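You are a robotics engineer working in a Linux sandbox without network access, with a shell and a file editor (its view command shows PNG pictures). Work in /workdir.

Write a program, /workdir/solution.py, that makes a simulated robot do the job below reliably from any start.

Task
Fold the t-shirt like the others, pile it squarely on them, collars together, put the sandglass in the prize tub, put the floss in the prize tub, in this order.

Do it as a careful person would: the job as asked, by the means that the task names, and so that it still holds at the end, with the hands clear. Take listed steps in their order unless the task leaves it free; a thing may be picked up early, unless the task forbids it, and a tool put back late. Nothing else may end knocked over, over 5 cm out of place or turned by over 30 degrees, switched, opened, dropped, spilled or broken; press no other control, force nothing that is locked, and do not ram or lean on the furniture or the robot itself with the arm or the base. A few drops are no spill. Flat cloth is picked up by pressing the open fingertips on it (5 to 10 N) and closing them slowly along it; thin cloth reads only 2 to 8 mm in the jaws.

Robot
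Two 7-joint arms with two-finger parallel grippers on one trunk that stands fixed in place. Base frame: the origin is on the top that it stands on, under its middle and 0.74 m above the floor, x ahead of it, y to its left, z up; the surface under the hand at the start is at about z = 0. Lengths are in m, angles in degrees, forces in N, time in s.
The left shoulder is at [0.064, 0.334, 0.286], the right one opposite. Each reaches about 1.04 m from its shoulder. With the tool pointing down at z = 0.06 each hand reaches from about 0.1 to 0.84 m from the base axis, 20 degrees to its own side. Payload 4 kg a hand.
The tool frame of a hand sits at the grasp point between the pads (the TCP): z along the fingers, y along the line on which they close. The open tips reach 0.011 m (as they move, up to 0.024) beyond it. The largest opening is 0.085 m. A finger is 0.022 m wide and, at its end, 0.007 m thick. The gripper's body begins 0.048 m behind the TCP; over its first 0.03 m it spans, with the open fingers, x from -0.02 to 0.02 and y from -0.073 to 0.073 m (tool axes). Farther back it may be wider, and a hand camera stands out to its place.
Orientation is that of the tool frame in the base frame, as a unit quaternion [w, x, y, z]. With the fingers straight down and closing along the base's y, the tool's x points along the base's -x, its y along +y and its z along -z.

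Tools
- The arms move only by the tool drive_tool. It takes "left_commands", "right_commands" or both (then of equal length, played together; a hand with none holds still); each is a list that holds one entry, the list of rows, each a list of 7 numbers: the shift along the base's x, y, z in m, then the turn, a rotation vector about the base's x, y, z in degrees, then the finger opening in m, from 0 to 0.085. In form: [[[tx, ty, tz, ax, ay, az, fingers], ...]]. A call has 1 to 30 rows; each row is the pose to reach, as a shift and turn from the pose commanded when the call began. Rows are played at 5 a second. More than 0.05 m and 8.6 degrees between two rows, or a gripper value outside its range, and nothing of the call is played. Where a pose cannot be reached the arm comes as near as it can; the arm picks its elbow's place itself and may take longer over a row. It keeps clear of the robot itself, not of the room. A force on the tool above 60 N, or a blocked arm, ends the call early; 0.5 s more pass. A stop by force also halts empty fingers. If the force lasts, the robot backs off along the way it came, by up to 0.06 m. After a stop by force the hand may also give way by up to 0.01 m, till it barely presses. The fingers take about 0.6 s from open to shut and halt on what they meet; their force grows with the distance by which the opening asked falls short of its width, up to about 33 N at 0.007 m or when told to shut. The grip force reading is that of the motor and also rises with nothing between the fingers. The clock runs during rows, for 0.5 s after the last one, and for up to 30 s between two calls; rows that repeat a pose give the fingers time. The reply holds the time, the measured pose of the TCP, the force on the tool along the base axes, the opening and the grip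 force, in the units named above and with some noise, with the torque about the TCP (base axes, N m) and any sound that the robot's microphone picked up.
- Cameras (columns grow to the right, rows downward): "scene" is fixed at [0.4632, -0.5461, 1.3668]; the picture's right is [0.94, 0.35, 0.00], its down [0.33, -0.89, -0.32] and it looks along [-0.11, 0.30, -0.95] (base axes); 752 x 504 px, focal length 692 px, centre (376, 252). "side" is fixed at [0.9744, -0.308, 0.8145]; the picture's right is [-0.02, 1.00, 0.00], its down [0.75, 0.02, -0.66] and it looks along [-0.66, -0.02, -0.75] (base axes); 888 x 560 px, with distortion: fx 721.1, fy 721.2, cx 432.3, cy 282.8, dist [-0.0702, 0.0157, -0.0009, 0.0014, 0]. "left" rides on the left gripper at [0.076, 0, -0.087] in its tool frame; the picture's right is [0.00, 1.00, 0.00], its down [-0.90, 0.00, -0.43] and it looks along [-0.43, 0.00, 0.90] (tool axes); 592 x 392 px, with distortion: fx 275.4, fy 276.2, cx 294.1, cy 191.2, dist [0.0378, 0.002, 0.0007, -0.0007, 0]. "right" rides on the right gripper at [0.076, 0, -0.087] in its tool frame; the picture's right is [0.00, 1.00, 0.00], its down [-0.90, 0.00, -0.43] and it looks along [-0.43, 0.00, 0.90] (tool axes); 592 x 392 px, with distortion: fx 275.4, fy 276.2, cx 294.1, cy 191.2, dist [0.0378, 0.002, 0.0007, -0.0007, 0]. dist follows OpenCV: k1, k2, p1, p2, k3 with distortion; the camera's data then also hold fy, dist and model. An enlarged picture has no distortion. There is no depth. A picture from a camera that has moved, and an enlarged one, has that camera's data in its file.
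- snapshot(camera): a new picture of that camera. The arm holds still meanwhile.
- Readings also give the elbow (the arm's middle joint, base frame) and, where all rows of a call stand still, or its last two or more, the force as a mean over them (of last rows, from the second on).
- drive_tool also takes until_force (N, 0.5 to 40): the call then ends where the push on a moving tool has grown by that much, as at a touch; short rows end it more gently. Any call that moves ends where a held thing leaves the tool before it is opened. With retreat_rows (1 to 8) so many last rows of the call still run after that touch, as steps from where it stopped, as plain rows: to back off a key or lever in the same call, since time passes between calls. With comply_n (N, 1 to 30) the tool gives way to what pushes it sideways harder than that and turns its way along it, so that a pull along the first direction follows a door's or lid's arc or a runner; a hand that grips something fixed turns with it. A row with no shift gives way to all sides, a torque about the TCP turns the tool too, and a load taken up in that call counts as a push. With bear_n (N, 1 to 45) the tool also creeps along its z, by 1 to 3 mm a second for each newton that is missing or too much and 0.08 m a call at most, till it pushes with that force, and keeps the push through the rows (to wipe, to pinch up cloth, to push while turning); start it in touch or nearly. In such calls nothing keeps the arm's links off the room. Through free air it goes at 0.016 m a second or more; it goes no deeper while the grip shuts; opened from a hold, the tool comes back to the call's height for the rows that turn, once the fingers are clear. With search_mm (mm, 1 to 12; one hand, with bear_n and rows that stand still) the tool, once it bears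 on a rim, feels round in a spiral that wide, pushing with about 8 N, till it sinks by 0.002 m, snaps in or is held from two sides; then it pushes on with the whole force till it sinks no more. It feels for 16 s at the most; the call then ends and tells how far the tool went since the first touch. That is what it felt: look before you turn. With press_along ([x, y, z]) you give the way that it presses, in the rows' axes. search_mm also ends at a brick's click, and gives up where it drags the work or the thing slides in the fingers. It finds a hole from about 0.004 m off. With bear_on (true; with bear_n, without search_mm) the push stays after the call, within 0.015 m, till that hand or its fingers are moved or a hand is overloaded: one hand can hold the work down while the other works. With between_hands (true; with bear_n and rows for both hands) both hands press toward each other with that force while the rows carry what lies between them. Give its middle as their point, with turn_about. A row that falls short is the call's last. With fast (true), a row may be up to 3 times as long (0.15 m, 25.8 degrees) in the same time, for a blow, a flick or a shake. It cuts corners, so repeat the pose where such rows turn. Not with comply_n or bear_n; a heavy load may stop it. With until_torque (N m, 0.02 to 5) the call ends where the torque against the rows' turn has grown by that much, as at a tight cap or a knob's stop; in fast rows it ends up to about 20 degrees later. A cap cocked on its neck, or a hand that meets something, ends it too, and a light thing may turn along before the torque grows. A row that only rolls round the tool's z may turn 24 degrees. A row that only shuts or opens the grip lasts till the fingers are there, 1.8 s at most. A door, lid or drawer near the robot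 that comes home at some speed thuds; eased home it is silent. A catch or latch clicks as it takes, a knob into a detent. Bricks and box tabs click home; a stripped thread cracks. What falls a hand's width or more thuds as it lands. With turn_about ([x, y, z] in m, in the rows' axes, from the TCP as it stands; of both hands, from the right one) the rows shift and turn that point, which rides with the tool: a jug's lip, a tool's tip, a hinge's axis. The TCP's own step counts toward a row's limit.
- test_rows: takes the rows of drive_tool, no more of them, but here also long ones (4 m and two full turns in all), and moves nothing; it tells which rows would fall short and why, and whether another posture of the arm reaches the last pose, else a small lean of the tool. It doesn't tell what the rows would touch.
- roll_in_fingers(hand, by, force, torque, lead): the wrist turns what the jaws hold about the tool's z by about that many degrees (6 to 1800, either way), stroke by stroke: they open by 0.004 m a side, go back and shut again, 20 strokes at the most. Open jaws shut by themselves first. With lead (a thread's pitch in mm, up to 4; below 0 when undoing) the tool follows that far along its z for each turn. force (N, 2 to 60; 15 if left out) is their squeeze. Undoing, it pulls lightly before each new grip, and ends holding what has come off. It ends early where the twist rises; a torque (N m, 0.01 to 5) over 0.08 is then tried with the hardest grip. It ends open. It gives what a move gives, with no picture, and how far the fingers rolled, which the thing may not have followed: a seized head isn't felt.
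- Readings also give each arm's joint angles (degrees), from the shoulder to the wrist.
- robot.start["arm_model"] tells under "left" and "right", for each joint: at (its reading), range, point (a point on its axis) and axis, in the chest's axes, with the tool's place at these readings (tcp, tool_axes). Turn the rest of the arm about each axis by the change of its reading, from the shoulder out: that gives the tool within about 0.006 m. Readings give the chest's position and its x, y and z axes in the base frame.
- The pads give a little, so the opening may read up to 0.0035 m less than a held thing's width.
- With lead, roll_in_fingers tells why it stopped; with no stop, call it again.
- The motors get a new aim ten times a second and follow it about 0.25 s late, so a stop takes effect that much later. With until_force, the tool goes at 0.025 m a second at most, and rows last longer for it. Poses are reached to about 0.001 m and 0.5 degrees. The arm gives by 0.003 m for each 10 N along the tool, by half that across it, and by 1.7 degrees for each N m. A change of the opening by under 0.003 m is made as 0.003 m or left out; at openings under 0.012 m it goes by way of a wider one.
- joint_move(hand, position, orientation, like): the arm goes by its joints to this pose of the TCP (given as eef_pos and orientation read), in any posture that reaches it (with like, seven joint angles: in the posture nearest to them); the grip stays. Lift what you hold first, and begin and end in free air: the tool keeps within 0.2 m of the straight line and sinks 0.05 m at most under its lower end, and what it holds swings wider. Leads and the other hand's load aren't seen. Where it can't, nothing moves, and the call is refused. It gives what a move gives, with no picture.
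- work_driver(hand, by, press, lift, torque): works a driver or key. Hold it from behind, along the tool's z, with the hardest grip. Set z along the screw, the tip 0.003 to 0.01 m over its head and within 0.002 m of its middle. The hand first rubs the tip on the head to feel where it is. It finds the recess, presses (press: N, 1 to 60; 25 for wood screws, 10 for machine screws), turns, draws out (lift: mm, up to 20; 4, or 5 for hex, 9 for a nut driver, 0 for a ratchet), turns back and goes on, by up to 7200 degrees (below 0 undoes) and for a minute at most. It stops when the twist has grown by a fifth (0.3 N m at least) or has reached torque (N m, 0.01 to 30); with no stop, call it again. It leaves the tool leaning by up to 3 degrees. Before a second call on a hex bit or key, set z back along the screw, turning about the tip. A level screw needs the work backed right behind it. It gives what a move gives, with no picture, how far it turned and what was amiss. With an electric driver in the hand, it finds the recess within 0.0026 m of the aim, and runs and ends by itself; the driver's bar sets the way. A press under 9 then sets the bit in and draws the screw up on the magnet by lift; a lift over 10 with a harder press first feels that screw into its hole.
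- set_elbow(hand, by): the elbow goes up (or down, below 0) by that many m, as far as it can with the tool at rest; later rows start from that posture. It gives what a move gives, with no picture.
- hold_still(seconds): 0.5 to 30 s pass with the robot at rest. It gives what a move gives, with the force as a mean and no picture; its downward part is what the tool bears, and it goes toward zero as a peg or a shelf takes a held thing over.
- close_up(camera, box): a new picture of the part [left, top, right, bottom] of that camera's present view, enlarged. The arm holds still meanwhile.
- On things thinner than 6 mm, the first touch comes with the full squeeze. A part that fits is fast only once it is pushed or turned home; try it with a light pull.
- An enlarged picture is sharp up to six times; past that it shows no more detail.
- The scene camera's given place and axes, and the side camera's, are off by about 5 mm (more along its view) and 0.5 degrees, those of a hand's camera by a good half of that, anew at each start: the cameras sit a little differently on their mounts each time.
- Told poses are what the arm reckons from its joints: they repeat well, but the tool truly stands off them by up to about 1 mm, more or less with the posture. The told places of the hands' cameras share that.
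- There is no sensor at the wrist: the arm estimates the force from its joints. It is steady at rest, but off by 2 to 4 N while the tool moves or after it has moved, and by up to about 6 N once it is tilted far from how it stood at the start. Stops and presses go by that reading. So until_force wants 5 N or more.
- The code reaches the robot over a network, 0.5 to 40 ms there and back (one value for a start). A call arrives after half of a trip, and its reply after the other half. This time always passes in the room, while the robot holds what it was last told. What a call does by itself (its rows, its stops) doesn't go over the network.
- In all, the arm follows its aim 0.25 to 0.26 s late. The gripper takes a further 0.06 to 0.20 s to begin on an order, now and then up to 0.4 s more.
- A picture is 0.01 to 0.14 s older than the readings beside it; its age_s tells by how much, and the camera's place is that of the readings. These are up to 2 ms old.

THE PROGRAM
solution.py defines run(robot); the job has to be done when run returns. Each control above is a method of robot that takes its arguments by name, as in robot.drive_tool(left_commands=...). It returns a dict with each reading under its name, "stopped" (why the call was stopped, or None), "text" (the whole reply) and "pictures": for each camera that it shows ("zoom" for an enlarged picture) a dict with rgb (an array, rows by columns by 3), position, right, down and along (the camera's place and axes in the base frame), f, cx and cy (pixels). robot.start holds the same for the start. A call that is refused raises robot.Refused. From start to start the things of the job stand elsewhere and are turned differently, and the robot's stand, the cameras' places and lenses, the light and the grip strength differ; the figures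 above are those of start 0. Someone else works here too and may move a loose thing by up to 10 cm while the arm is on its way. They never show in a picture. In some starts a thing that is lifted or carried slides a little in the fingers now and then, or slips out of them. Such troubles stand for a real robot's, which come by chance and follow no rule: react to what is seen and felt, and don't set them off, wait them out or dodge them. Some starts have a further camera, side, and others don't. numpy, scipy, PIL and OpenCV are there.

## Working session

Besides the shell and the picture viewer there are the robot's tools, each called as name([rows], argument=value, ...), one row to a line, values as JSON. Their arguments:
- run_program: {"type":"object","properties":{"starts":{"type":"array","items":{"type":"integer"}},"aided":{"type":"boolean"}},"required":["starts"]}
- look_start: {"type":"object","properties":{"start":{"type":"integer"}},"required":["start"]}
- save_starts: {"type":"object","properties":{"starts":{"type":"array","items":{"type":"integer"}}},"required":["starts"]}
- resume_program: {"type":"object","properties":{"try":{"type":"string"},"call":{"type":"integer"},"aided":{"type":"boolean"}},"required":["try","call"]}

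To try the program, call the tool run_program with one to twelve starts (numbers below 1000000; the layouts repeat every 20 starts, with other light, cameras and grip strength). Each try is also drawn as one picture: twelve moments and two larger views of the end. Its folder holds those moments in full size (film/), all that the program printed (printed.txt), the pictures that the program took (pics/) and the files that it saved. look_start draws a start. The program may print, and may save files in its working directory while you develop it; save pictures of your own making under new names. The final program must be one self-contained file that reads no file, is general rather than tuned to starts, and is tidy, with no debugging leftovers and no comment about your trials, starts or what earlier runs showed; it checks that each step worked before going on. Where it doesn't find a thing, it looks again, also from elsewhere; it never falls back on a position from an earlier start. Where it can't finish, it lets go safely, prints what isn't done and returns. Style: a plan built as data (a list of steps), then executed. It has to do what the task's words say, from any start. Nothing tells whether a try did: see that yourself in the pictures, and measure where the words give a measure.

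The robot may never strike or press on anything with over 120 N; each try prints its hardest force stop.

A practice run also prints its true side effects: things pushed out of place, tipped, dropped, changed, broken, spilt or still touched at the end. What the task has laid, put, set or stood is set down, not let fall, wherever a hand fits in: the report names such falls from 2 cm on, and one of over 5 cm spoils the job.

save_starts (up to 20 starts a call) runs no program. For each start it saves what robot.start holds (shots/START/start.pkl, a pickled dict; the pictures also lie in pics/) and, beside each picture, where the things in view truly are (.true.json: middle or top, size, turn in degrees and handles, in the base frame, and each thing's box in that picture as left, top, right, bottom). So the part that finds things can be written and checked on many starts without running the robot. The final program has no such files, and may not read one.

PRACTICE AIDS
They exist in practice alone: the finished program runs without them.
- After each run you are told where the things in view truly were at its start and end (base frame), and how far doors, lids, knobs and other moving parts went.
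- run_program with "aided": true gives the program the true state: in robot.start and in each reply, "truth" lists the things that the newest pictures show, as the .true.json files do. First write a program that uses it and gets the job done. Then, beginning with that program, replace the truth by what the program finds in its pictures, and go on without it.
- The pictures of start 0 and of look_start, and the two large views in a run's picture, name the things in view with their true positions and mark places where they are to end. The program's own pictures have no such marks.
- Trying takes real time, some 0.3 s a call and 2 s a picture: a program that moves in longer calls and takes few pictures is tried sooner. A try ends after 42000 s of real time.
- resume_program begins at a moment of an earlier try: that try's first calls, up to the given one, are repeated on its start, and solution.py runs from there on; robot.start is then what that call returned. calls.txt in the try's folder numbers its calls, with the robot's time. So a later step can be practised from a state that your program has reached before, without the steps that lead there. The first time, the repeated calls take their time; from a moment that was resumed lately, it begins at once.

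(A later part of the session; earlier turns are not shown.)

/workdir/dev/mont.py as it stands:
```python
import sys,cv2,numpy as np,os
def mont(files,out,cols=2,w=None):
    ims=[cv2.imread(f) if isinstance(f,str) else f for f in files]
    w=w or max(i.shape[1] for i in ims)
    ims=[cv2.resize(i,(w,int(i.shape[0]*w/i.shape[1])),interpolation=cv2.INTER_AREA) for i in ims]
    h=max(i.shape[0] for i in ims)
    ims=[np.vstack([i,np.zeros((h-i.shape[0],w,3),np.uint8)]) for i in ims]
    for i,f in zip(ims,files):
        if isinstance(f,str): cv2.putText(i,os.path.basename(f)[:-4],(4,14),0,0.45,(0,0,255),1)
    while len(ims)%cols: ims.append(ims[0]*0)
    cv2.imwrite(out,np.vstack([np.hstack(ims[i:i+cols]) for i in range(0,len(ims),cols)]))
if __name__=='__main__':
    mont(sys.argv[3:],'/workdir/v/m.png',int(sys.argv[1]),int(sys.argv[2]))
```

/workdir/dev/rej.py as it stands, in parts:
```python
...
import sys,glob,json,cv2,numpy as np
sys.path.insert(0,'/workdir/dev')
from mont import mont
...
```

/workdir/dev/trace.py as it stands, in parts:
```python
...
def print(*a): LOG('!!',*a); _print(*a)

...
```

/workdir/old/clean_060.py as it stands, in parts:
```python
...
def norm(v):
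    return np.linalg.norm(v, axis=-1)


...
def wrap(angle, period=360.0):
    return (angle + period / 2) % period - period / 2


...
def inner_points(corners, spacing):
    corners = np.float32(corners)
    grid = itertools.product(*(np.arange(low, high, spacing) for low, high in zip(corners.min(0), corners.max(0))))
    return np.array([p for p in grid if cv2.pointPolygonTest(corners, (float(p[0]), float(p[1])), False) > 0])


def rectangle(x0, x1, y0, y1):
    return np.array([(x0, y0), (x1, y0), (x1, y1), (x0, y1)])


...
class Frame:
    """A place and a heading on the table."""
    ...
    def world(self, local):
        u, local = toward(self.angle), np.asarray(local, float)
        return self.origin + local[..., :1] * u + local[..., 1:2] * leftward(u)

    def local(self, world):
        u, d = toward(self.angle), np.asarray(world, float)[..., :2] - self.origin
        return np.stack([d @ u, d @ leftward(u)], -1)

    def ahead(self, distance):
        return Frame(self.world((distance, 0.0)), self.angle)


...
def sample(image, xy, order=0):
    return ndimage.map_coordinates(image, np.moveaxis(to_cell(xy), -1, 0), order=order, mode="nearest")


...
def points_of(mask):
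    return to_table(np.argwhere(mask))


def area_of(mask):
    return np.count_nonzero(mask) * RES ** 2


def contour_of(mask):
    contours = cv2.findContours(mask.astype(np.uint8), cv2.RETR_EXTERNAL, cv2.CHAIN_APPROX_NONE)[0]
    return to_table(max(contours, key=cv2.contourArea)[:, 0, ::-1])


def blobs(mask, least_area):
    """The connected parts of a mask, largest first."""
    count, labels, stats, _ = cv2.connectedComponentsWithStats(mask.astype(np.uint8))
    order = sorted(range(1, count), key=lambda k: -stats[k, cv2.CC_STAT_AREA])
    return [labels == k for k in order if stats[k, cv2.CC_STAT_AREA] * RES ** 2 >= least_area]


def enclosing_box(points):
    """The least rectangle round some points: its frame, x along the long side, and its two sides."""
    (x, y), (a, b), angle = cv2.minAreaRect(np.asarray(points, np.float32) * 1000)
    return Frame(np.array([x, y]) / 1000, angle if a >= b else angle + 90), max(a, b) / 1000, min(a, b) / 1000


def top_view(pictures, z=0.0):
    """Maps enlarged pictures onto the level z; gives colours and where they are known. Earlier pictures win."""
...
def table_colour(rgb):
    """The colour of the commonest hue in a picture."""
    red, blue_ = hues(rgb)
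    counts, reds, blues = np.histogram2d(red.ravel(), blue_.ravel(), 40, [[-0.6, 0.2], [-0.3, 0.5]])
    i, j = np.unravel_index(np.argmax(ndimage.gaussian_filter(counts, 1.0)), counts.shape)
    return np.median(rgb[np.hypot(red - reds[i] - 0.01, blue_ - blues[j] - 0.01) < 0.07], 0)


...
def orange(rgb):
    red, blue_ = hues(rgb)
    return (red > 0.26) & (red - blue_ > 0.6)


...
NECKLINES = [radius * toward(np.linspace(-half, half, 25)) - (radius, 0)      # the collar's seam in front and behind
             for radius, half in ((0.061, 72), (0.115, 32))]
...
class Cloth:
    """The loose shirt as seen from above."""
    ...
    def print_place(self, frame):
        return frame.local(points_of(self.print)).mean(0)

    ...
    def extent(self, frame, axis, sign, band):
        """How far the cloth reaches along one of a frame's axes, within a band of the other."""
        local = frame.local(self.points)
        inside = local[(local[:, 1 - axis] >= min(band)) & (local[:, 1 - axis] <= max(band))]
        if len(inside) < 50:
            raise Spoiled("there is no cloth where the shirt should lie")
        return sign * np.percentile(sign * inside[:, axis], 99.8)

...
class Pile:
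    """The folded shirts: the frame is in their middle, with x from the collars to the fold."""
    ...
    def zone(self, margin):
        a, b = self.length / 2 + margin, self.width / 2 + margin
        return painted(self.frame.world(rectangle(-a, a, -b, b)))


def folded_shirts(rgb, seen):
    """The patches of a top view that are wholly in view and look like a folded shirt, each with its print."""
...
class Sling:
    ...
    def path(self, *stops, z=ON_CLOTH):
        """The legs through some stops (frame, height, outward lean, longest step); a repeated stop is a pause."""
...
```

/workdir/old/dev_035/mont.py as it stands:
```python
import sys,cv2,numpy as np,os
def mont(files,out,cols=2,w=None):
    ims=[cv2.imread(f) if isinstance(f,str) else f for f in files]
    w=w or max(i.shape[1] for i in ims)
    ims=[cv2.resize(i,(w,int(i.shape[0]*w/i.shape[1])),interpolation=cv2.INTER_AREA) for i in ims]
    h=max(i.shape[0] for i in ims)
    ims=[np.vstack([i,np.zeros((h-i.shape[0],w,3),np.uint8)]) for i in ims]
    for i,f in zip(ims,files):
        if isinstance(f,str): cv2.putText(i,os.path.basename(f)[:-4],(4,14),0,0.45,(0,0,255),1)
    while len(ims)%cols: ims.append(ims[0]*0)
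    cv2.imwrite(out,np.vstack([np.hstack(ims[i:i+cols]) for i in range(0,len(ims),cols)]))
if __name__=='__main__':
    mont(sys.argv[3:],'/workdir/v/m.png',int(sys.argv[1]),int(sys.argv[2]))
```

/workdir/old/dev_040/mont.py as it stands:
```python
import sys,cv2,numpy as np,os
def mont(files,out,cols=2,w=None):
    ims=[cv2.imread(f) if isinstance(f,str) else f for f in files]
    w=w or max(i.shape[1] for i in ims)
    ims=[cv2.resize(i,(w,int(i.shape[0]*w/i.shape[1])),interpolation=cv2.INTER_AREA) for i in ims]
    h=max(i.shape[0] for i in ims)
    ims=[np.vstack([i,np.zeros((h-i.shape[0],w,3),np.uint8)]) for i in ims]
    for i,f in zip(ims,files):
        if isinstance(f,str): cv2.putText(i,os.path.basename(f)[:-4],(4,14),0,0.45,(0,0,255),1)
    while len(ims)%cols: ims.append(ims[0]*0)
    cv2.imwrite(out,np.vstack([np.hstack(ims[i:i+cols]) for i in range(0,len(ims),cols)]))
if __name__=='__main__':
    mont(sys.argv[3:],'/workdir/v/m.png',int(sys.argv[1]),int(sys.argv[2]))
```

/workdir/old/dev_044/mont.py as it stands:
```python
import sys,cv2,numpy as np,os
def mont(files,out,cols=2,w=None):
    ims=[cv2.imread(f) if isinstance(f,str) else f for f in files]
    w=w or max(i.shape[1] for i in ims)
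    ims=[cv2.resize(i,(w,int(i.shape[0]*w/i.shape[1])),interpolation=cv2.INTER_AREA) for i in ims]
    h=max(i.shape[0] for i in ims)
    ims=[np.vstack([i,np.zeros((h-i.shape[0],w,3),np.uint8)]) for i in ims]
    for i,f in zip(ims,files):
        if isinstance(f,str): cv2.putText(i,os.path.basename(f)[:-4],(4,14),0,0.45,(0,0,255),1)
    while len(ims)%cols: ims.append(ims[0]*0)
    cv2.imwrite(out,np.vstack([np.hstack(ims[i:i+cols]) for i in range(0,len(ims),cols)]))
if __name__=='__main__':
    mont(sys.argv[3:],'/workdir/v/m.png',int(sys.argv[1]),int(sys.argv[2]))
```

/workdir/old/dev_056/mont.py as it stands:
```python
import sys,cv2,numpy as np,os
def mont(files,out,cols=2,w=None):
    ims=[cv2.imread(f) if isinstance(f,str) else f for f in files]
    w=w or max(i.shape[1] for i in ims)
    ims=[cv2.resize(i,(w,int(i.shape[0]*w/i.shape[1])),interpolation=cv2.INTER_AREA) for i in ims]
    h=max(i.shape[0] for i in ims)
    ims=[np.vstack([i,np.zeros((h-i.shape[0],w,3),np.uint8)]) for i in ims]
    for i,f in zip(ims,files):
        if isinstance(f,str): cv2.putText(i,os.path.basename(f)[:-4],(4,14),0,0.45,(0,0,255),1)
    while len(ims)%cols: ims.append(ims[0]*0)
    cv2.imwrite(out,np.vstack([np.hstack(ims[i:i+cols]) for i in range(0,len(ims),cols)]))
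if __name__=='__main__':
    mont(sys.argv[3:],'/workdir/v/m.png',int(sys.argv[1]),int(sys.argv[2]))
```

run_program(starts=[322,324,325,328,331,334,335,336,338,347])

```text
start 322: the program ran to its end; ended at 418 s after 264 calls; force stops 0; side effects: none; picture: runs/061_start322/film.png
truly, at the start (base frame, m): orange t-shirt middle [0.467, -0.079, 0.032], its own corners (two of the hem, then the upper outer ends) [[0.546, -0.075, 0.001], [0.474, -0.083, 0.001], [0.418, 0.019, 0.001], [0.522, -0.156, 0.001]], the middle of its top edge [0.383, -0.057, 0.005], 21% lying open; sandglass middle [0.577, -0.342, 0.041], turned 43.0 degrees; prize tub top [0.447, -0.36, 0.006], turned 78.0 degrees; floss middle [0.622, -0.3, 0.027], turned 43.0 degrees; prize tub middle [0.447, -0.36, 0.019], turned 78.0 degrees; white gift tray middle [0.602, -0.319, 0.006], turned 43.0 degrees
truly, at the end (base frame, m): orange t-shirt middle [0.528, 0.343, 0.066], its own corners (two of the hem, then the upper outer ends) [[0.443, 0.295, 0.065], [0.43, 0.353, 0.061], [0.533, 0.377, 0.07], [0.534, 0.29, 0.068]], the middle of its top edge [0.419, 0.313, 0.053], 27% lying open; sandglass middle [0.424, -0.38, 0.041], turned 77.0 degrees; prize tub top [0.447, -0.36, 0.006], turned 78.0 degrees; floss middle [0.457, -0.34, 0.027], turned 78.0 degrees; folded orange t-shirt middle [0.515, 0.34, 0.041], turned 103.0 degrees; prize tub middle [0.447, -0.36, 0.019], turned 78.0 degrees; folded orange t-shirt middle [0.516, 0.331, 0.02], turned 100.0 degrees; white pile board middle [0.527, 0.338, 0.005], turned 101.0 degrees; white gift tray middle [0.602, -0.319, 0.006], turned 43.0 degrees; locker six door middle [0.244, 0.728, 0.367], turned to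 0.0 degrees (shut 0.0, open 88.0)
truly, parts that move: locker six door turns from 0 (shut) to 88 (open) degrees: 0 at the start, 0 to 0 on the way, 0 at the end; lab mailer left inner wall turns from 90 (shut) to 0 (open) degrees: 0 at the start, 0 to 0 on the way, 0 at the end

start 324: the program ran to its end; ended at 337 s after 221 calls; force stops 0; side effects: none; picture: runs/061_start324/film.png
truly, at the start (base frame, m): orange t-shirt middle [0.423, -0.111, 0.032], its own corners (two of the hem, then the upper outer ends) [[0.344, -0.115, 0.001], [0.416, -0.107, 0.001], [0.472, -0.209, 0.001], [0.368, -0.034, 0.001]], the middle of its top edge [0.507, -0.133, 0.005], 20% lying open; sandglass middle [0.582, -0.39, 0.041], turned -132.0 degrees; prize tub top [0.38, -0.437, 0.006], turned 104.0 degrees; floss middle [0.541, -0.436, 0.027], turned -132.0 degrees; prize tub middle [0.38, -0.437, 0.019], turned 104.0 degrees; white gift tray middle [0.559, -0.415, 0.006], turned -132.0 degrees
truly, at the end (base frame, m): orange t-shirt middle [0.448, 0.33, 0.066], its own corners (two of the hem, then the upper outer ends) [[0.34, 0.315, 0.061], [0.357, 0.352, 0.066], [0.462, 0.345, 0.065], [0.454, 0.291, 0.06]], the middle of its top edge [0.34, 0.345, 0.058], 25% lying open; sandglass middle [0.362, -0.418, 0.041], turned 102.0 degrees; prize tub top [0.38, -0.437, 0.006], turned 104.0 degrees; floss middle [0.396, -0.457, 0.027], turned 104.0 degrees; folded orange t-shirt middle [0.427, 0.329, 0.041], turned 81.0 degrees; folded orange t-shirt middle [0.428, 0.331, 0.02], turned 78.0 degrees; white pile board middle [0.436, 0.323, 0.005], turned 79.0 degrees; prize tub middle [0.38, -0.437, 0.019], turned 104.0 degrees; white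 gift tray middle [0.559, -0.415, 0.006], turned -132.0 degrees; locker six door middle [0.194, 0.678, 0.367], turned to 0.0 degrees (shut 0.0, open 88.0)
truly, parts that move: locker six door turns from 0 (shut) to 88 (open) degrees: 0 at the start, 0 to 0 on the way, 0 at the end

start 325: the program ran to its end; ended at 358 s after 243 calls; force stops 0; side effects: none; picture: runs/061_start325/film.png
truly, at the start (base frame, m): orange t-shirt middle [0.37, -0.033, 0.035], its own corners (two of the hem, then the upper outer ends) [[0.363, -0.077, 0.001], [0.343, -0.027, 0.002], [0.361, 0.083, 0.001], [0.428, -0.073, 0.001]], the middle of its top edge [0.371, -0.003, 0.056], 18% lying open; sandglass middle [0.515, -0.373, 0.041], turned 57.0 degrees; prize tub top [0.368, -0.311, 0.006], turned 89.0 degrees; floss middle [0.548, -0.321, 0.027], turned 57.0 degrees; white gift tray middle [0.533, -0.345, 0.006], turned 57.0 degrees; prize tub middle [0.368, -0.311, 0.019], turned 89.0 degrees
truly, at the end (base frame, m): orange t-shirt middle [0.483, 0.416, 0.065], its own corners (two of the hem, then the upper outer ends) [[0.387, 0.389, 0.061], [0.387, 0.444, 0.055], [0.448, 0.41, 0.07], [0.483, 0.36, 0.061]], the middle of its top edge [0.37, 0.421, 0.057], 26% lying open; sandglass middle [0.356, -0.286, 0.041], turned 88.0 degrees; prize tub top [0.368, -0.311, 0.006], turned 89.0 degrees; floss middle [0.379, -0.334, 0.027], turned 89.0 degrees; folded orange t-shirt middle [0.471, 0.421, 0.041], turned 88.0 degrees; folded orange t-shirt middle [0.473, 0.42, 0.02], turned 86.0 degrees; white pile board middle [0.481, 0.416, 0.005], turned 87.0 degrees; white gift tray middle [0.533, -0.345, 0.006], turned 57.0 degrees; prize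 tub middle [0.368, -0.311, 0.019], turned 89.0 degrees
truly, parts that move: locker six door turns from 0 (shut) to 88 (open) degrees: 0 at the start, 0 to 0 on the way, 0 at the end; lab mailer left inner wall turns from 90 (shut) to 0 (open) degrees: 0 at the start, 0 to 0 on the way, 0 at the end

start 328: the program ran to its end; ended at 323 s after 218 calls; force stops 0; side effects: none; picture: runs/061_start328/film.png
truly, at the start (base frame, m): orange t-shirt middle [0.473, -0.011, 0.032], its own corners (two of the hem, then the upper outer ends) [[0.394, -0.015, 0.001], [0.466, -0.007, 0.001], [0.522, -0.109, 0.001], [0.418, 0.066, 0.001]], the middle of its top edge [0.557, -0.033, 0.005], 20% lying open; sandglass middle [0.595, -0.368, 0.041], turned 50.0 degrees; prize tub top [0.437, -0.35, 0.006], turned 99.0 degrees; floss middle [0.635, -0.321, 0.027], turned 50.0 degrees; prize tub middle [0.437, -0.35, 0.019], turned 99.0 degrees; white gift tray middle [0.617, -0.342, 0.006], turned 50.0 degrees
truly, at the end (base frame, m): orange t-shirt middle [0.506, 0.392, 0.064], its own corners (two of the hem, then the upper outer ends) [[0.405, 0.358, 0.067], [0.435, 0.448, 0.063], [0.483, 0.455, 0.062], [0.512, 0.405, 0.069]], the middle of its top edge [0.394, 0.399, 0.062], 27% lying open; sandglass middle [0.417, -0.321, 0.041], turned -81.0 degrees; prize tub top [0.437, -0.35, 0.006], turned 99.0 degrees; floss middle [0.448, -0.364, 0.027], turned -81.0 degrees; folded orange t-shirt middle [0.497, 0.399, 0.041], turned 85.0 degrees; folded orange t-shirt middle [0.499, 0.4, 0.02], turned 83.0 degrees; prize tub middle [0.437, -0.35, 0.019], turned 99.0 degrees; white pile board middle [0.508, 0.394, 0.005], turned 84.0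 degrees; white gift tray middle [0.617, -0.342, 0.006], turned 50.0 degrees

start 331: the program ran to its end; ended at 620 s after 420 calls; force stops 0; side effects: none; picture: runs/061_start331/film.png
truly, at the start (base frame, m): orange t-shirt middle [0.47, 0.043, 0.035], its own corners (two of the hem, then the upper outer ends) [[0.477, 0.087, 0.001], [0.497, 0.037, 0.002], [0.479, -0.073, 0.001], [0.412, 0.083, 0.001]], the middle of its top edge [0.469, 0.013, 0.056], 19% lying open; sandglass middle [0.605, -0.257, 0.041], turned -84.0 degrees; prize tub top [0.463, -0.288, 0.006], turned 92.0 degrees; floss middle [0.612, -0.319, 0.027], turned -84.0 degrees; prize tub middle [0.463, -0.288, 0.019], turned 92.0 degrees; white gift tray middle [0.609, -0.291, 0.006], turned -84.0 degrees
truly, at the end (base frame, m): orange t-shirt middle [0.486, 0.425, 0.064], its own corners (two of the hem, then the upper outer ends) [[0.384, 0.418, 0.066], [0.405, 0.47, 0.065], [0.462, 0.384, 0.062], [0.492, 0.407, 0.063]], the middle of its top edge [0.376, 0.44, 0.055], 28% lying open; sandglass middle [0.447, -0.262, 0.041], turned -88.0 degrees; prize tub top [0.463, -0.288, 0.006], turned 92.0 degrees; floss middle [0.474, -0.309, 0.027], turned 92.0 degrees; folded orange t-shirt middle [0.476, 0.425, 0.041], turned 77.0 degrees; folded orange t-shirt middle [0.478, 0.424, 0.02], turned 75.0 degrees; white pile board middle [0.493, 0.416, 0.005], turned 75.0 degrees; prize tub middle [0.463, -0.288, 0.019], turned 92.0 degrees; white gift tray middle [0.609, -0.291, 0.006], turned -84.0 degrees
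smooth its collar onto the others: the front of the folded shirt is not smooth and straight
spread the t-shirt face down: the shirt had to be taken off the pile

start 334: the program ran to its end; ended at 338 s after 237 calls; force stops 0; side effects: none; picture: runs/061_start334/film.png
truly, at the start (base frame, m): orange t-shirt middle [0.47, 0.017, 0.035], its own corners (two of the hem, then the upper outer ends) [[0.463, -0.027, 0.001], [0.443, 0.023, 0.002], [0.461, 0.133, 0.001], [0.528, -0.023, 0.001]], the middle of its top edge [0.471, 0.047, 0.056], 18% lying open; sandglass middle [0.607, -0.319, 0.041], turned -43.0 degrees; prize tub top [0.436, -0.283, 0.006], turned 89.0 degrees; floss middle [0.653, -0.361, 0.027], turned -43.0 degrees; prize tub middle [0.436, -0.283, 0.019], turned 89.0 degrees; white gift tray middle [0.632, -0.342, 0.006], turned -43.0 degrees
truly, at the end (base frame, m): orange t-shirt middle [0.521, 0.428, 0.066], its own corners (two of the hem, then the upper outer ends) [[0.445, 0.356, 0.055], [0.422, 0.395, 0.055], [0.534, 0.38, 0.061], [0.496, 0.449, 0.062]], the middle of its top edge [0.425, 0.38, 0.058], 27% lying open; sandglass middle [0.421, -0.263, 0.041], turned 90.0 degrees; prize tub top [0.436, -0.283, 0.006], turned 89.0 degrees; floss middle [0.447, -0.309, 0.027], turned 89.0 degrees; folded orange t-shirt middle [0.507, 0.417, 0.041], turned 121.0 degrees; folded orange t-shirt middle [0.511, 0.418, 0.02], turned 118.0 degrees; prize tub middle [0.436, -0.283, 0.019], turned 89.0 degrees; white pile board middle [0.517, 0.418, 0.005], turned 119.0 degrees; white gift tray middle [0.632, -0.342, 0.006], turned -43.0 degrees

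start 335: the program ran to its end; ended at 376 s after 249 calls; force stops 0; side effects: none; picture: runs/061_start335/film.png
truly, at the start (base frame, m): orange t-shirt middle [0.473, -0.011, 0.032], its own corners (two of the hem, then the upper outer ends) [[0.394, -0.015, 0.001], [0.466, -0.007, 0.001], [0.522, -0.109, 0.001], [0.418, 0.066, 0.001]], the middle of its top edge [0.557, -0.033, 0.005], 20% lying open; sandglass middle [0.574, -0.329, 0.041], turned 83.0 degrees; prize tub top [0.448, -0.286, 0.006], turned 86.0 degrees; floss middle [0.582, -0.267, 0.027], turned 83.0 degrees; prize tub middle [0.448, -0.286, 0.019], turned 86.0 degrees; white gift tray middle [0.578, -0.295, 0.006], turned 83.0 degrees
truly, at the end (base frame, m): orange t-shirt middle [0.537, 0.422, 0.065], its own corners (two of the hem, then the upper outer ends) [[0.444, 0.388, 0.066], [0.44, 0.436, 0.062], [0.519, 0.47, 0.061], [0.493, 0.428, 0.074]], the middle of its top edge [0.432, 0.403, 0.053], 25% lying open; sandglass middle [0.43, -0.312, 0.041], turned 87.0 degrees; prize tub top [0.448, -0.286, 0.006], turned 86.0 degrees; floss middle [0.457, -0.266, 0.027], turned 87.0 degrees; folded orange t-shirt middle [0.526, 0.422, 0.041], turned 98.0 degrees; folded orange t-shirt middle [0.526, 0.414, 0.02], turned 96.0 degrees; prize tub middle [0.448, -0.286, 0.019], turned 86.0 degrees; white pile board middle [0.538, 0.42, 0.005], turned 98.0 degrees; white gift tray middle [0.578, -0.295, 0.006], turned 83.0 degrees

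start 336: the program ran to its end; ended at 375 s after 233 calls; force stops 0; side effects: none; picture: runs/061_start336/film.png
truly, at the start (base frame, m): orange t-shirt middle [0.423, -0.011, 0.032], its own corners (two of the hem, then the upper outer ends) [[0.344, -0.015, 0.001], [0.416, -0.007, 0.001], [0.472, -0.109, 0.001], [0.368, 0.066, 0.001]], the middle of its top edge [0.507, -0.033, 0.005], 20% lying open; sandglass middle [0.585, -0.325, 0.041], turned -98.0 degrees; prize tub top [0.405, -0.319, 0.006], turned 55.0 degrees; floss middle [0.575, -0.386, 0.027], turned -98.0 degrees; prize tub middle [0.405, -0.319, 0.019], turned 55.0 degrees; white gift tray middle [0.58, -0.358, 0.006], turned -98.0 degrees
truly, at the end (base frame, m): orange t-shirt middle [0.432, 0.39, 0.066], its own corners (two of the hem, then the upper outer ends) [[0.341, 0.364, 0.064], [0.321, 0.417, 0.064], [0.43, 0.407, 0.067], [0.459, 0.319, 0.068]], the middle of its top edge [0.32, 0.389, 0.062], 25% lying open; sandglass middle [0.378, -0.332, 0.041], turned -125.0 degrees; prize tub top [0.405, -0.319, 0.006], turned 55.0 degrees; floss middle [0.427, -0.309, 0.027], turned -125.0 degrees; folded orange t-shirt middle [0.411, 0.383, 0.041], turned 87.0 degrees; folded orange t-shirt middle [0.413, 0.383, 0.02], turned 85.0 degrees; white pile board middle [0.422, 0.379, 0.005], turned 85.0 degrees; prize tub middle [0.405, -0.319, 0.019], turned 55.0 degrees; white gift tray middle [0.58, -0.358, 0.006], turned -98.0 degrees
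truly, parts that move: locker six door turns from 0 (shut) to 88 (open) degrees: 0 at the start, 0 to 0 on the way, 0 at the end

start 338: the program ran to its end; ended at 326 s after 226 calls; force stops 0; side effects: none; picture: runs/061_start338/film.png
truly, at the start (base frame, m): orange t-shirt middle [0.47, 0.043, 0.035], its own corners (two of the hem, then the upper outer ends) [[0.477, 0.087, 0.001], [0.497, 0.037, 0.002], [0.479, -0.073, 0.001], [0.412, 0.083, 0.001]], the middle of its top edge [0.469, 0.013, 0.056], 19% lying open; sandglass middle [0.583, -0.316, 0.041], turned 19.0 degrees; prize tub top [0.451, -0.251, 0.006], turned 79.0 degrees; floss middle [0.641, -0.296, 0.027], turned 19.0 degrees; prize tub middle [0.451, -0.251, 0.019], turned 79.0 degrees; white gift tray middle [0.615, -0.305, 0.006], turned 19.0 degrees
truly, at the end (base frame, m): orange t-shirt middle [0.49, 0.484, 0.066], its own corners (two of the hem, then the upper outer ends) [[0.402, 0.446, 0.065], [0.384, 0.506, 0.06], [0.487, 0.512, 0.06], [0.504, 0.45, 0.064]], the middle of its top edge [0.378, 0.483, 0.053], 25% lying open; sandglass middle [0.44, -0.223, 0.041], turned 79.0 degrees; prize tub top [0.451, -0.251, 0.006], turned 79.0 degrees; floss middle [0.456, -0.275, 0.027], turned 79.0 degrees; folded orange t-shirt middle [0.482, 0.482, 0.041], turned 98.0 degrees; folded orange t-shirt middle [0.482, 0.474, 0.02], turned 95.0 degrees; prize tub middle [0.451, -0.251, 0.019], turned 79.0 degrees; white pile board middle [0.493, 0.479, 0.005], turned 95.0 degrees; white gift tray middle [0.615, -0.305, 0.006], turned 19.0 degrees
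truly, parts that move: locker six door turns from 0 (shut) to 88 (open) degrees: 0 at the start, 0 to 0 on the way, 0 at the end

start 347: the program ran to its end; ended at 336 s after 229 calls; force stops 0; side effects: none; picture: runs/061_start347/film.png
truly, at the start (base frame, m): orange t-shirt middle [0.42, -0.033, 0.035], its own corners (two of the hem, then the upper outer ends) [[0.413, -0.077, 0.001], [0.393, -0.027, 0.002], [0.411, 0.083, 0.001], [0.478, -0.073, 0.001]], the middle of its top edge [0.421, -0.003, 0.056], 18% lying open; sandglass middle [0.539, -0.237, 0.041], turned -90.0 degrees; prize tub top [0.397, -0.289, 0.006], turned 73.0 degrees; floss middle [0.538, -0.299, 0.027], turned -90.0 degrees; prize tub middle [0.397, -0.289, 0.019], turned 73.0 degrees; white gift tray middle [0.539, -0.271, 0.006], turned -90.0 degrees
truly, at the end (base frame, m): orange t-shirt middle [0.514, 0.407, 0.065], its own corners (two of the hem, then the upper outer ends) [[0.404, 0.378, 0.069], [0.41, 0.454, 0.069], [0.537, 0.415, 0.056], [0.533, 0.398, 0.07]], the middle of its top edge [0.41, 0.415, 0.068], 27% lying open; sandglass middle [0.372, -0.308, 0.041], turned -105.0 degrees; prize tub top [0.397, -0.289, 0.006], turned 73.0 degrees; floss middle [0.409, -0.271, 0.027], turned -106.0 degrees; folded orange t-shirt middle [0.501, 0.403, 0.041], turned 81.0 degrees; folded orange t-shirt middle [0.503, 0.404, 0.02], turned 78.0 degrees; white pile board middle [0.511, 0.396, 0.005], turned 79.0 degrees; prize tub middle [0.397, -0.289, 0.019], turned 73.0 degrees; white gift tray middle [0.539, -0.271, 0.006], turned -90.0 degrees
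```

```bash
cd /workdir && cmp solution.py old/clean_060.py && echo unchanged; python3 dev/meas.py 061 322:0.515,0.34,103,0.527,0.338 324:0.427,0.329,81,0.436,0.323 325:0.471,0.421,88,0.481,0.416 328:0.497,0.399,85,0.508,0.394 331:0.476,0.425,77,0.493,0.416 334:0.507,0.417,121,0.517,0.418 335:0.526,0.422,98,0.538,0.42 336:0.411,0.383,87,0.422,0.379 338:0.482,0.482,98,0.493,0.479 347:0.501,0.403,81,0.511,0.396 | grep -v "pile before"
python3 - <<'E'
import numpy as np
D={322:((.447,-.36,78),(.424,-.38,.041),(.457,-.34,.027)),324:((.38,-.437,104),(.362,-.418,.041),(.396,-.457,.027)),325:((.368,-.311,89),(.356,-.286,.041),(.379,-.334,.027)),328:((.437,-.35,99),(.417,-.321,.041),(.448,-.364,.027)),331:((.463,-.288,92),(.447,-.262,.041),(.474,-.309,.027)),334:((.436,-.283,89),(.421,-.263,.041),(.447,-.309,.027)),335:((.448,-.286,86),(.43,-.312,.041),(.457,-.266,.027)),336:((.405,-.319,55),(.378,-.332,.041),(.427,-.309,.027)),338:((.451,-.251,79),(.44,-.223,.041),(.456,-.275,.027)),347:((.397,-.289,73),(.372,-.308,.041),(.409,-.271,.027))}
for s,(t,a,b) in D.items():
    u=np.array([np.cos(np.radians(t[2])),np.sin(np.radians(t[2]))]); v=np.array([-u[1],u[0]])
    print(s,*[np.round([(np.array(p[:2])-t[:2])@u,(np.array(p[:2])-t[:2])@v,p[2]],3) for p in (a,b)])
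E
```

```text
unchanged
   strokes 7
322 board 0.250 0.220 True bias [0.004 0.004] beyond pile edges (mm): collar -6 fold -5 right 1 left 5
   strokes 7
324 board 0.250 0.220 True bias [ 0.004 -0.   ] beyond pile edges (mm): collar -5 fold 2 right -8 left -0
   strokes 7
325 board 0.250 0.220 True bias [0.001 0.003] beyond pile edges (mm): collar -2 fold -0 right 3 left -4
   strokes 7
328 board 0.250 0.220 True bias [-0.    -0.001] beyond pile edges (mm): collar 0 fold -4 right 9 left -2
   strokes 7
331 board 0.250 0.220 True bias [0.002 0.001] beyond pile edges (mm): collar 0 fold -3 right 1 left 10
   strokes 9
334 board 0.250 0.220 True bias [-0.     0.002] beyond pile edges (mm): collar -9 fold -2 right 4 left 6
   strokes 7
335 board 0.250 0.220 True bias [ 0.002 -0.001] beyond pile edges (mm): collar -5 fold -0 right 3 left -5
   strokes 7
336 board 0.250 0.220 True bias [-0.     0.001] beyond pile edges (mm): collar -9 fold 8 right -7 left 15
   strokes 7
338 board 0.250 0.220 True bias [0.006 0.001] beyond pile edges (mm): collar 3 fold -7 right -3 left -2
   strokes 7
347 board 0.250 0.220 True bias [0.003 0.003] beyond pile edges (mm): collar -6 fold -1 right 1 left 12
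322 [-0.024  0.018  0.041] [ 0.022 -0.006  0.027]
324 [0.023 0.013 0.041] [-0.023 -0.011  0.027]
325 [0.025 0.012 0.041] [-0.023 -0.011  0.027]
328 [0.032 0.015 0.041] [-0.016 -0.009  0.027]
331 [0.027 0.015 0.041] [-0.021 -0.01   0.027]
334 [0.02  0.015 0.041] [-0.026 -0.011  0.027]
335 [-0.027  0.016  0.041] [ 0.021 -0.008  0.027]
336 [-0.026  0.015  0.041] [ 0.021 -0.012  0.027]
338 [0.025 0.016 0.041] [-0.023 -0.009  0.027]
347 [-0.025  0.018  0.041] [ 0.021 -0.006  0.027]
```

View /workdir/v/m.png

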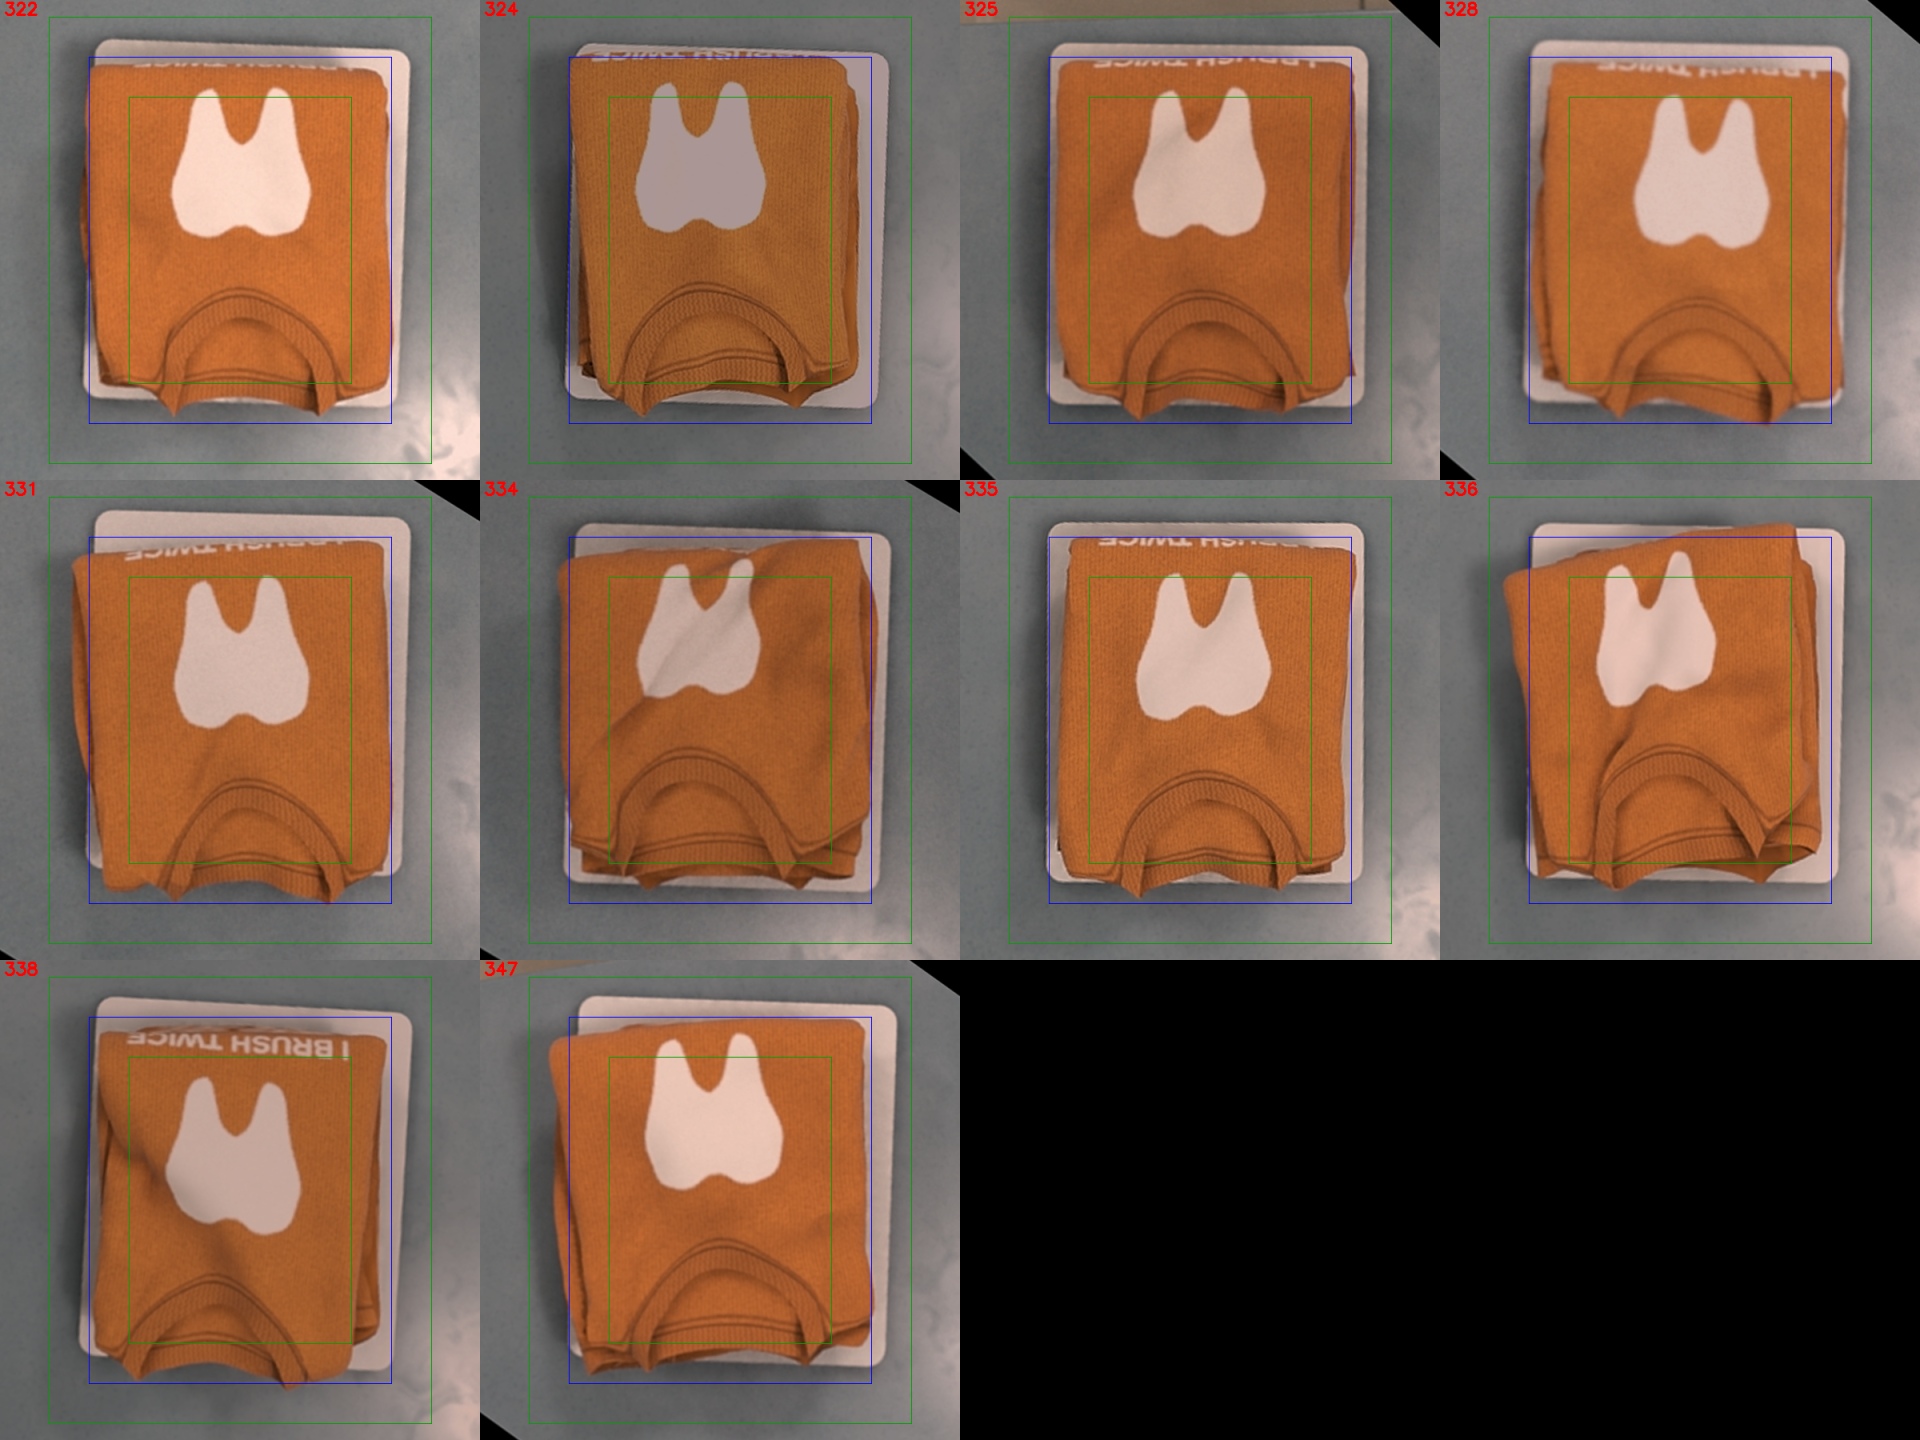

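```bash
cd /workdir && cat > dev/pilestats.py <<'E'
# measures of every piling in some runs, as the program itself would see them
import sys,glob,json,cv2,pickle,numpy as np,importlib.util
sp=importlib.util.spec_from_file_location('S','/workdir/old/clean_060.py'); S=importlib.util.module_from_spec(sp); sys.modules['S']=S; sp.loader.exec_module(S)
sys.path.insert(0,'/workdir/dev')
from mont import mont
def load(f,gain=None):
    p={k:np.array(v) for k,v in json.load(open(f[:-4]+'.json')).items()}
    rgb=cv2.imread(f)[...,::-1].copy()
    gain=110./S.table_colour(rgb) if gain is None else gain
    p['rgb']=np.clip(rgb*gain,0,255).astype(np.uint8); return p,gain
out=[]
for run in sys.argv[1:]:
  for d in sorted(glob.glob(f'/workdir/runs/{run}_start*')):
    s=d.split('start')[-1]
    fs=sorted(glob.glob(d+'/pics/*zoom.png'))
    if not fs: continue
    p0,gain=load(fs[0])
    found=S.folded_shirts(*S.top_view([p0]))
    pos=[np.array(json.load(open(f[:-4]+'.json'))['position']) for f in fs]
    xy=S.points_of(found[0][0]).mean(0) if found else pos[2][:2]
    near=[i for i in range(len(fs)) if S.norm(pos[i][:2]-xy)<0.08 and pos[i][2]<0.56]
    groups=np.split(near,np.flatnonzero(np.diff(near)>1)+1)
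    ks=[j for j in range(1,len(groups)) if groups[j][0]-groups[j-1][-1]<=3]
    for n,k in enumerate(ks):
        pre,first,post=(load(fs[i],gain)[0] for i in (groups[k-1][-1],groups[k][0],groups[k][-1]))
        f=S.folded_shirts(*S.top_view([pre],0.05))
        mask,tooth=min(f,key=lambda sh:S.norm(S.points_of(sh[0]).mean(0)-xy))
        frame,L,W=S.enclosing_box(S.contour_of(mask))
        frame.angle=S.wrap(frame.angle+180*(frame.local(S.points_of(tooth)).mean(0)[0]<0))
        out.append(dict(name=s+('' if n==len(ks)-1 else 'x'),origin=frame.origin,angle=frame.angle,L=L,W=W,pre=pre,first=first,post=post))
pickle.dump(out,open('/tmp/pilings.pkl','wb'))
print(len(out),[o['name'] for o in out])
E
python3 dev/pilestats.py 056 060 061
cat > dev/pilestats2.py <<'E'
import sys,pickle,cv2,numpy as np,importlib.util
sp=importlib.util.spec_from_file_location('S','/workdir/old/clean_060.py'); S=importlib.util.module_from_spec(sp); sys.modules['S']=S; sp.loader.exec_module(S)
sys.path.insert(0,'/workdir/dev')
from mont import mont
def skew(mask,frame):
    pts=S.points_of(mask); c=pts.mean(0); sc=[]
    turns=np.arange(-24,25)
    for t in turns:
        f=S.Frame(c,frame.angle+t); sc.append(S.sample(mask,f.world(f.local(pts)*(1,-1))).mean())
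    return turns[np.argmax(sc)],max(sc)
ims=[]
for o in pickle.load(open('/tmp/pilings.pkl','rb')):
    F0=S.Frame(o['origin'],o['angle']); F=F0.ahead(-S.CREEP); pile=S.Pile(F,o['L'],o['W'],0.05)
    rgb,seen=S.top_view([o['pre']],0.05); c0=S.Cloth(S.blobs(S.orange(rgb)&seen&pile.zone(0.03),0.015)[0],rgb)
    rgb,seen=S.top_view([o['post']],0.062); c=S.Cloth(S.blobs(S.orange(rgb)&seen&pile.zone(0.15),0.015)[0],rgb)
    if not c.print.any(): print(o['name'],'no print'); continue
    seams,places=c.seams(),S.inner_points(S.rectangle(-0.07,0.03,-0.04,0.04),0.002)
    sc=np.max([S.sample(seams,S.Frame(F.world(places)[:,None],F.angle+t).world(S.NECKLINES[0])).mean(1) for t in range(-12,13,6)],0)
    fold=[c.extent(F,0,1,(b-.01,b+.01)) for b in (.07,-.07)]
    print('%-5s area %.1f place %4.0f %4.0f skew %3d sym %.3f neck %4.0f %4.0f fold %4.0f %4.0f | pile L %.0f W %.0f area %.1f place %3.0f %3.0f skew %d %.3f'%(o['name'],S.area_of(c.print)*1e4,*c.print_place(F)*1e3,*skew(c.print,F),*places[np.argmax(sc)]*1e3,*np.array(fold)*1e3,o['L']*1e3,o['W']*1e3,S.area_of(c0.print)*1e4,*c0.print_place(F0)*1e3,*skew(c0.print,F0)))
    a,b=np.meshgrid(np.linspace(.15,-.15,300),np.linspace(.15,-.15,300),indexing='ij')
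    W=F.world(np.stack([a,b],-1)); im=np.stack([S.sample(rgb[...,k],W,1) for k in (2,1,0)],-1).copy()
    cv2.putText(im,o['name'],(3,15),0,0.6,(0,0,255),2); ims.append(im)
mont(ims,'/workdir/v/m.png',8,245)
E
python3 dev/pilestats2.py
```

```text
40 ['302', '304', '305', '307', '308', '310', '311', '314', '315', '316', '317', '318', '320x', '320', '321', '323x', '323', '326', '327', '329x', '329', '330', '332', '333x', '333', '337', '339x', '339', '357', '322', '324', '325', '328', '331x', '331', '334', '335', '336', '338', '347']
302   area 58.0 place   28    7 skew  -7 sym 0.953 neck  -50    6 fold  103   99 | pile L 219 W 180 area 56.0 place  36  -2 skew 0 0.978
304   area 54.7 place   30   -1 skew   1 sym 0.973 neck  -52   -8 fold  106  108 | pile L 215 W 178 area 53.6 place  35  -2 skew 0 0.976
305   area 55.5 place   28  -13 skew  -3 sym 0.973 neck  -50    8 fold  105  100 | pile L 216 W 178 area 54.5 place  36  -2 skew 0 0.975
307   area 59.9 place   32    0 skew   1 sym 0.976 neck  -48   18 fold  102  105 | pile L 216 W 178 area 55.8 place  36  -2 skew 0 0.979
308   area 53.2 place   35    2 skew   1 sym 0.970 neck  -44   12 fold  106  108 | pile L 215 W 177 area 53.2 place  35  -2 skew 0 0.978
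310   area 57.5 place   40   -0 skew  -1 sym 0.984 neck  -44  -10 fold  100   99 | pile L 214 W 177 area 53.8 place  35  -2 skew 0 0.979
311   area 58.7 place   43    0 skew   0 sym 0.987 neck  -38  -12 fold  114  109 | pile L 218 W 180 area 55.4 place  36  -2 skew 0 0.977
314   area 56.8 place   42    1 skew   2 sym 0.983 neck  -38  -12 fold  110  113 | pile L 216 W 177 area 56.0 place  36  -3 skew 0 0.980
315   area 55.4 place   31    2 skew  -4 sym 0.984 neck  -50   14 fold  107  100 | pile L 217 W 178 area 53.4 place  35  -3 skew 0 0.978
316   area 55.2 place   30   -3 skew  -1 sym 0.972 neck  -52  -12 fold  106   99 | pile L 216 W 178 area 54.2 place  35  -2 skew -1 0.977
317   area 55.1 place   40    0 skew  -3 sym 0.966 neck  -42  -14 fold  112  107 | pile L 216 W 177 area 53.6 place  35  -2 skew 0 0.980
318   area 54.3 place   35    2 skew   3 sym 0.968 neck  -44  -16 fold  100  102 | pile L 216 W 177 area 54.5 place  35  -2 skew 0 0.978
320x  area 58.5 place   40  -24 skew  -1 sym 0.979 neck  -42   -8 fold  109  108 | pile L 218 W 179 area 57.0 place  36  -2 skew 0 0.981
320   area 55.8 place   41  -13 skew   0 sym 0.928 neck  -54  -16 fold  108  111 | pile L 218 W 179 area 57.1 place  36  -2 skew 0 0.978
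321   area 59.9 place   32   -3 skew  -6 sym 0.974 neck  -50   -6 fold  106  100 | pile L 219 W 180 area 57.5 place  36  -2 skew 0 0.979
323x  area 55.9 place   14   -1 skew   0 sym 0.962 neck  -66    4 fold  101   99 | pile L 218 W 179 area 56.0 place  36  -2 skew 0 0.981
323   area 58.3 place   40    4 skew   2 sym 0.982 neck  -40  -12 fold  113  114 | pile L 218 W 179 area 56.2 place  36  -2 skew 0 0.979
326   area 57.0 place   34   -5 skew  -1 sym 0.986 neck  -46    8 fold  113  108 | pile L 217 W 179 area 54.8 place  36  -2 skew 0 0.978
327   area 59.3 place   22   -5 skew  -6 sym 0.988 neck  -60    6 fold  112   99 | pile L 218 W 179 area 55.9 place  36  -2 skew 0 0.979
329x  area 58.4 place   15   10 skew   0 sym 0.972 neck  -68   30 fold   94   98 | pile L 216 W 179 area 55.5 place  36  -2 skew 0 0.977
329   area 55.8 place   19   20 skew   4 sym 0.977 neck  -62    6 fold   86   96 | pile L 216 W 178 area 55.5 place  36  -2 skew 0 0.979
330   area 56.5 place   34   -7 skew   5 sym 0.970 neck  -48  -22 fold  101   99 | pile L 219 W 181 area 55.5 place  36  -2 skew 0 0.977
332   area 58.2 place   36  -14 skew  -3 sym 0.970 neck  -42    0 fold  104  100 | pile L 216 W 179 area 54.8 place  36  -2 skew 0 0.979
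333x  area 57.3 place   38  -20 skew   2 sym 0.977 neck  -44  -26 fold  109  106 | pile L 217 W 178 area 53.8 place  35  -2 skew 0 0.979
333   area 54.9 place   35  -10 skew  -2 sym 0.961 neck  -46  -24 fold  106  103 | pile L 217 W 178 area 53.8 place  36  -2 skew 0 0.979
337   area 50.0 place   34    9 skew -10 sym 0.923 neck  -44    4 fold  111  100 | pile L 216 W 177 area 53.0 place  35  -2 skew 0 0.978
339x no print
339   area 56.1 place   53   -5 skew   0 sym 0.971 neck  -28  -10 fold  120  114 | pile L 218 W 179 area 57.6 place  36  -2 skew 0 0.982
357   area 54.7 place   37   -3 skew  -1 sym 0.948 neck  -44   -4 fold  102  100 | pile L 217 W 178 area 54.1 place  36  -2 skew 0 0.979
322   area 58.6 place   40    2 skew   0 sym 0.981 neck  -40  -14 fold  106  104 | pile L 216 W 178 area 53.5 place  35  -2 skew 0 0.978
324   area 55.7 place   45   14 skew   2 sym 0.969 neck  -34   -8 fold  110  112 | pile L 214 W 177 area 55.7 place  35  -2 skew 0 0.980
325   area 55.7 place   42    2 skew  -2 sym 0.962 neck  -40  -12 fold  111  108 | pile L 217 W 179 area 54.3 place  36  -2 skew 0 0.978
328   area 57.9 place   34  -13 skew  -2 sym 0.983 neck  -46  -22 fold  108  100 | pile L 217 W 179 area 56.2 place  36  -2 skew 0 0.981
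331x  area 55.1 place   15   -6 skew   0 sym 0.915 neck  -64    6 fold  103  103 | pile L 216 W 179 area 54.7 place  36  -2 skew 0 0.979
331   area 56.9 place   33   -0 skew   3 sym 0.985 neck  -48  -16 fold  102  106 | pile L 216 W 178 area 54.6 place  36  -2 skew 0 0.979
334   area 47.1 place   52   14 skew  -7 sym 0.899 neck  -26    6 fold  104  112 | pile L 217 W 178 area 54.6 place  36  -2 skew 0 0.977
335   area 54.8 place   38   -2 skew  -4 sym 0.937 neck  -42    4 fold  112  103 | pile L 217 W 179 area 54.8 place  36  -2 skew 0 0.980
336   area 48.6 place   50   17 skew   4 sym 0.906 neck  -26   -6 fold  100  118 | pile L 213 W 176 area 52.6 place  35  -2 skew 0 0.979
338   area 57.0 place   21    5 skew   0 sym 0.918 neck  -60   12 fold   99  102 | pile L 216 W 178 area 55.1 place  35  -2 skew 0 0.980
347   area 59.2 place   48    9 skew   5 sym 0.977 neck  -34  -16 fold  105  111 | pile L 218 W 179 area 54.6 place  36  -2 skew 0 0.978
```

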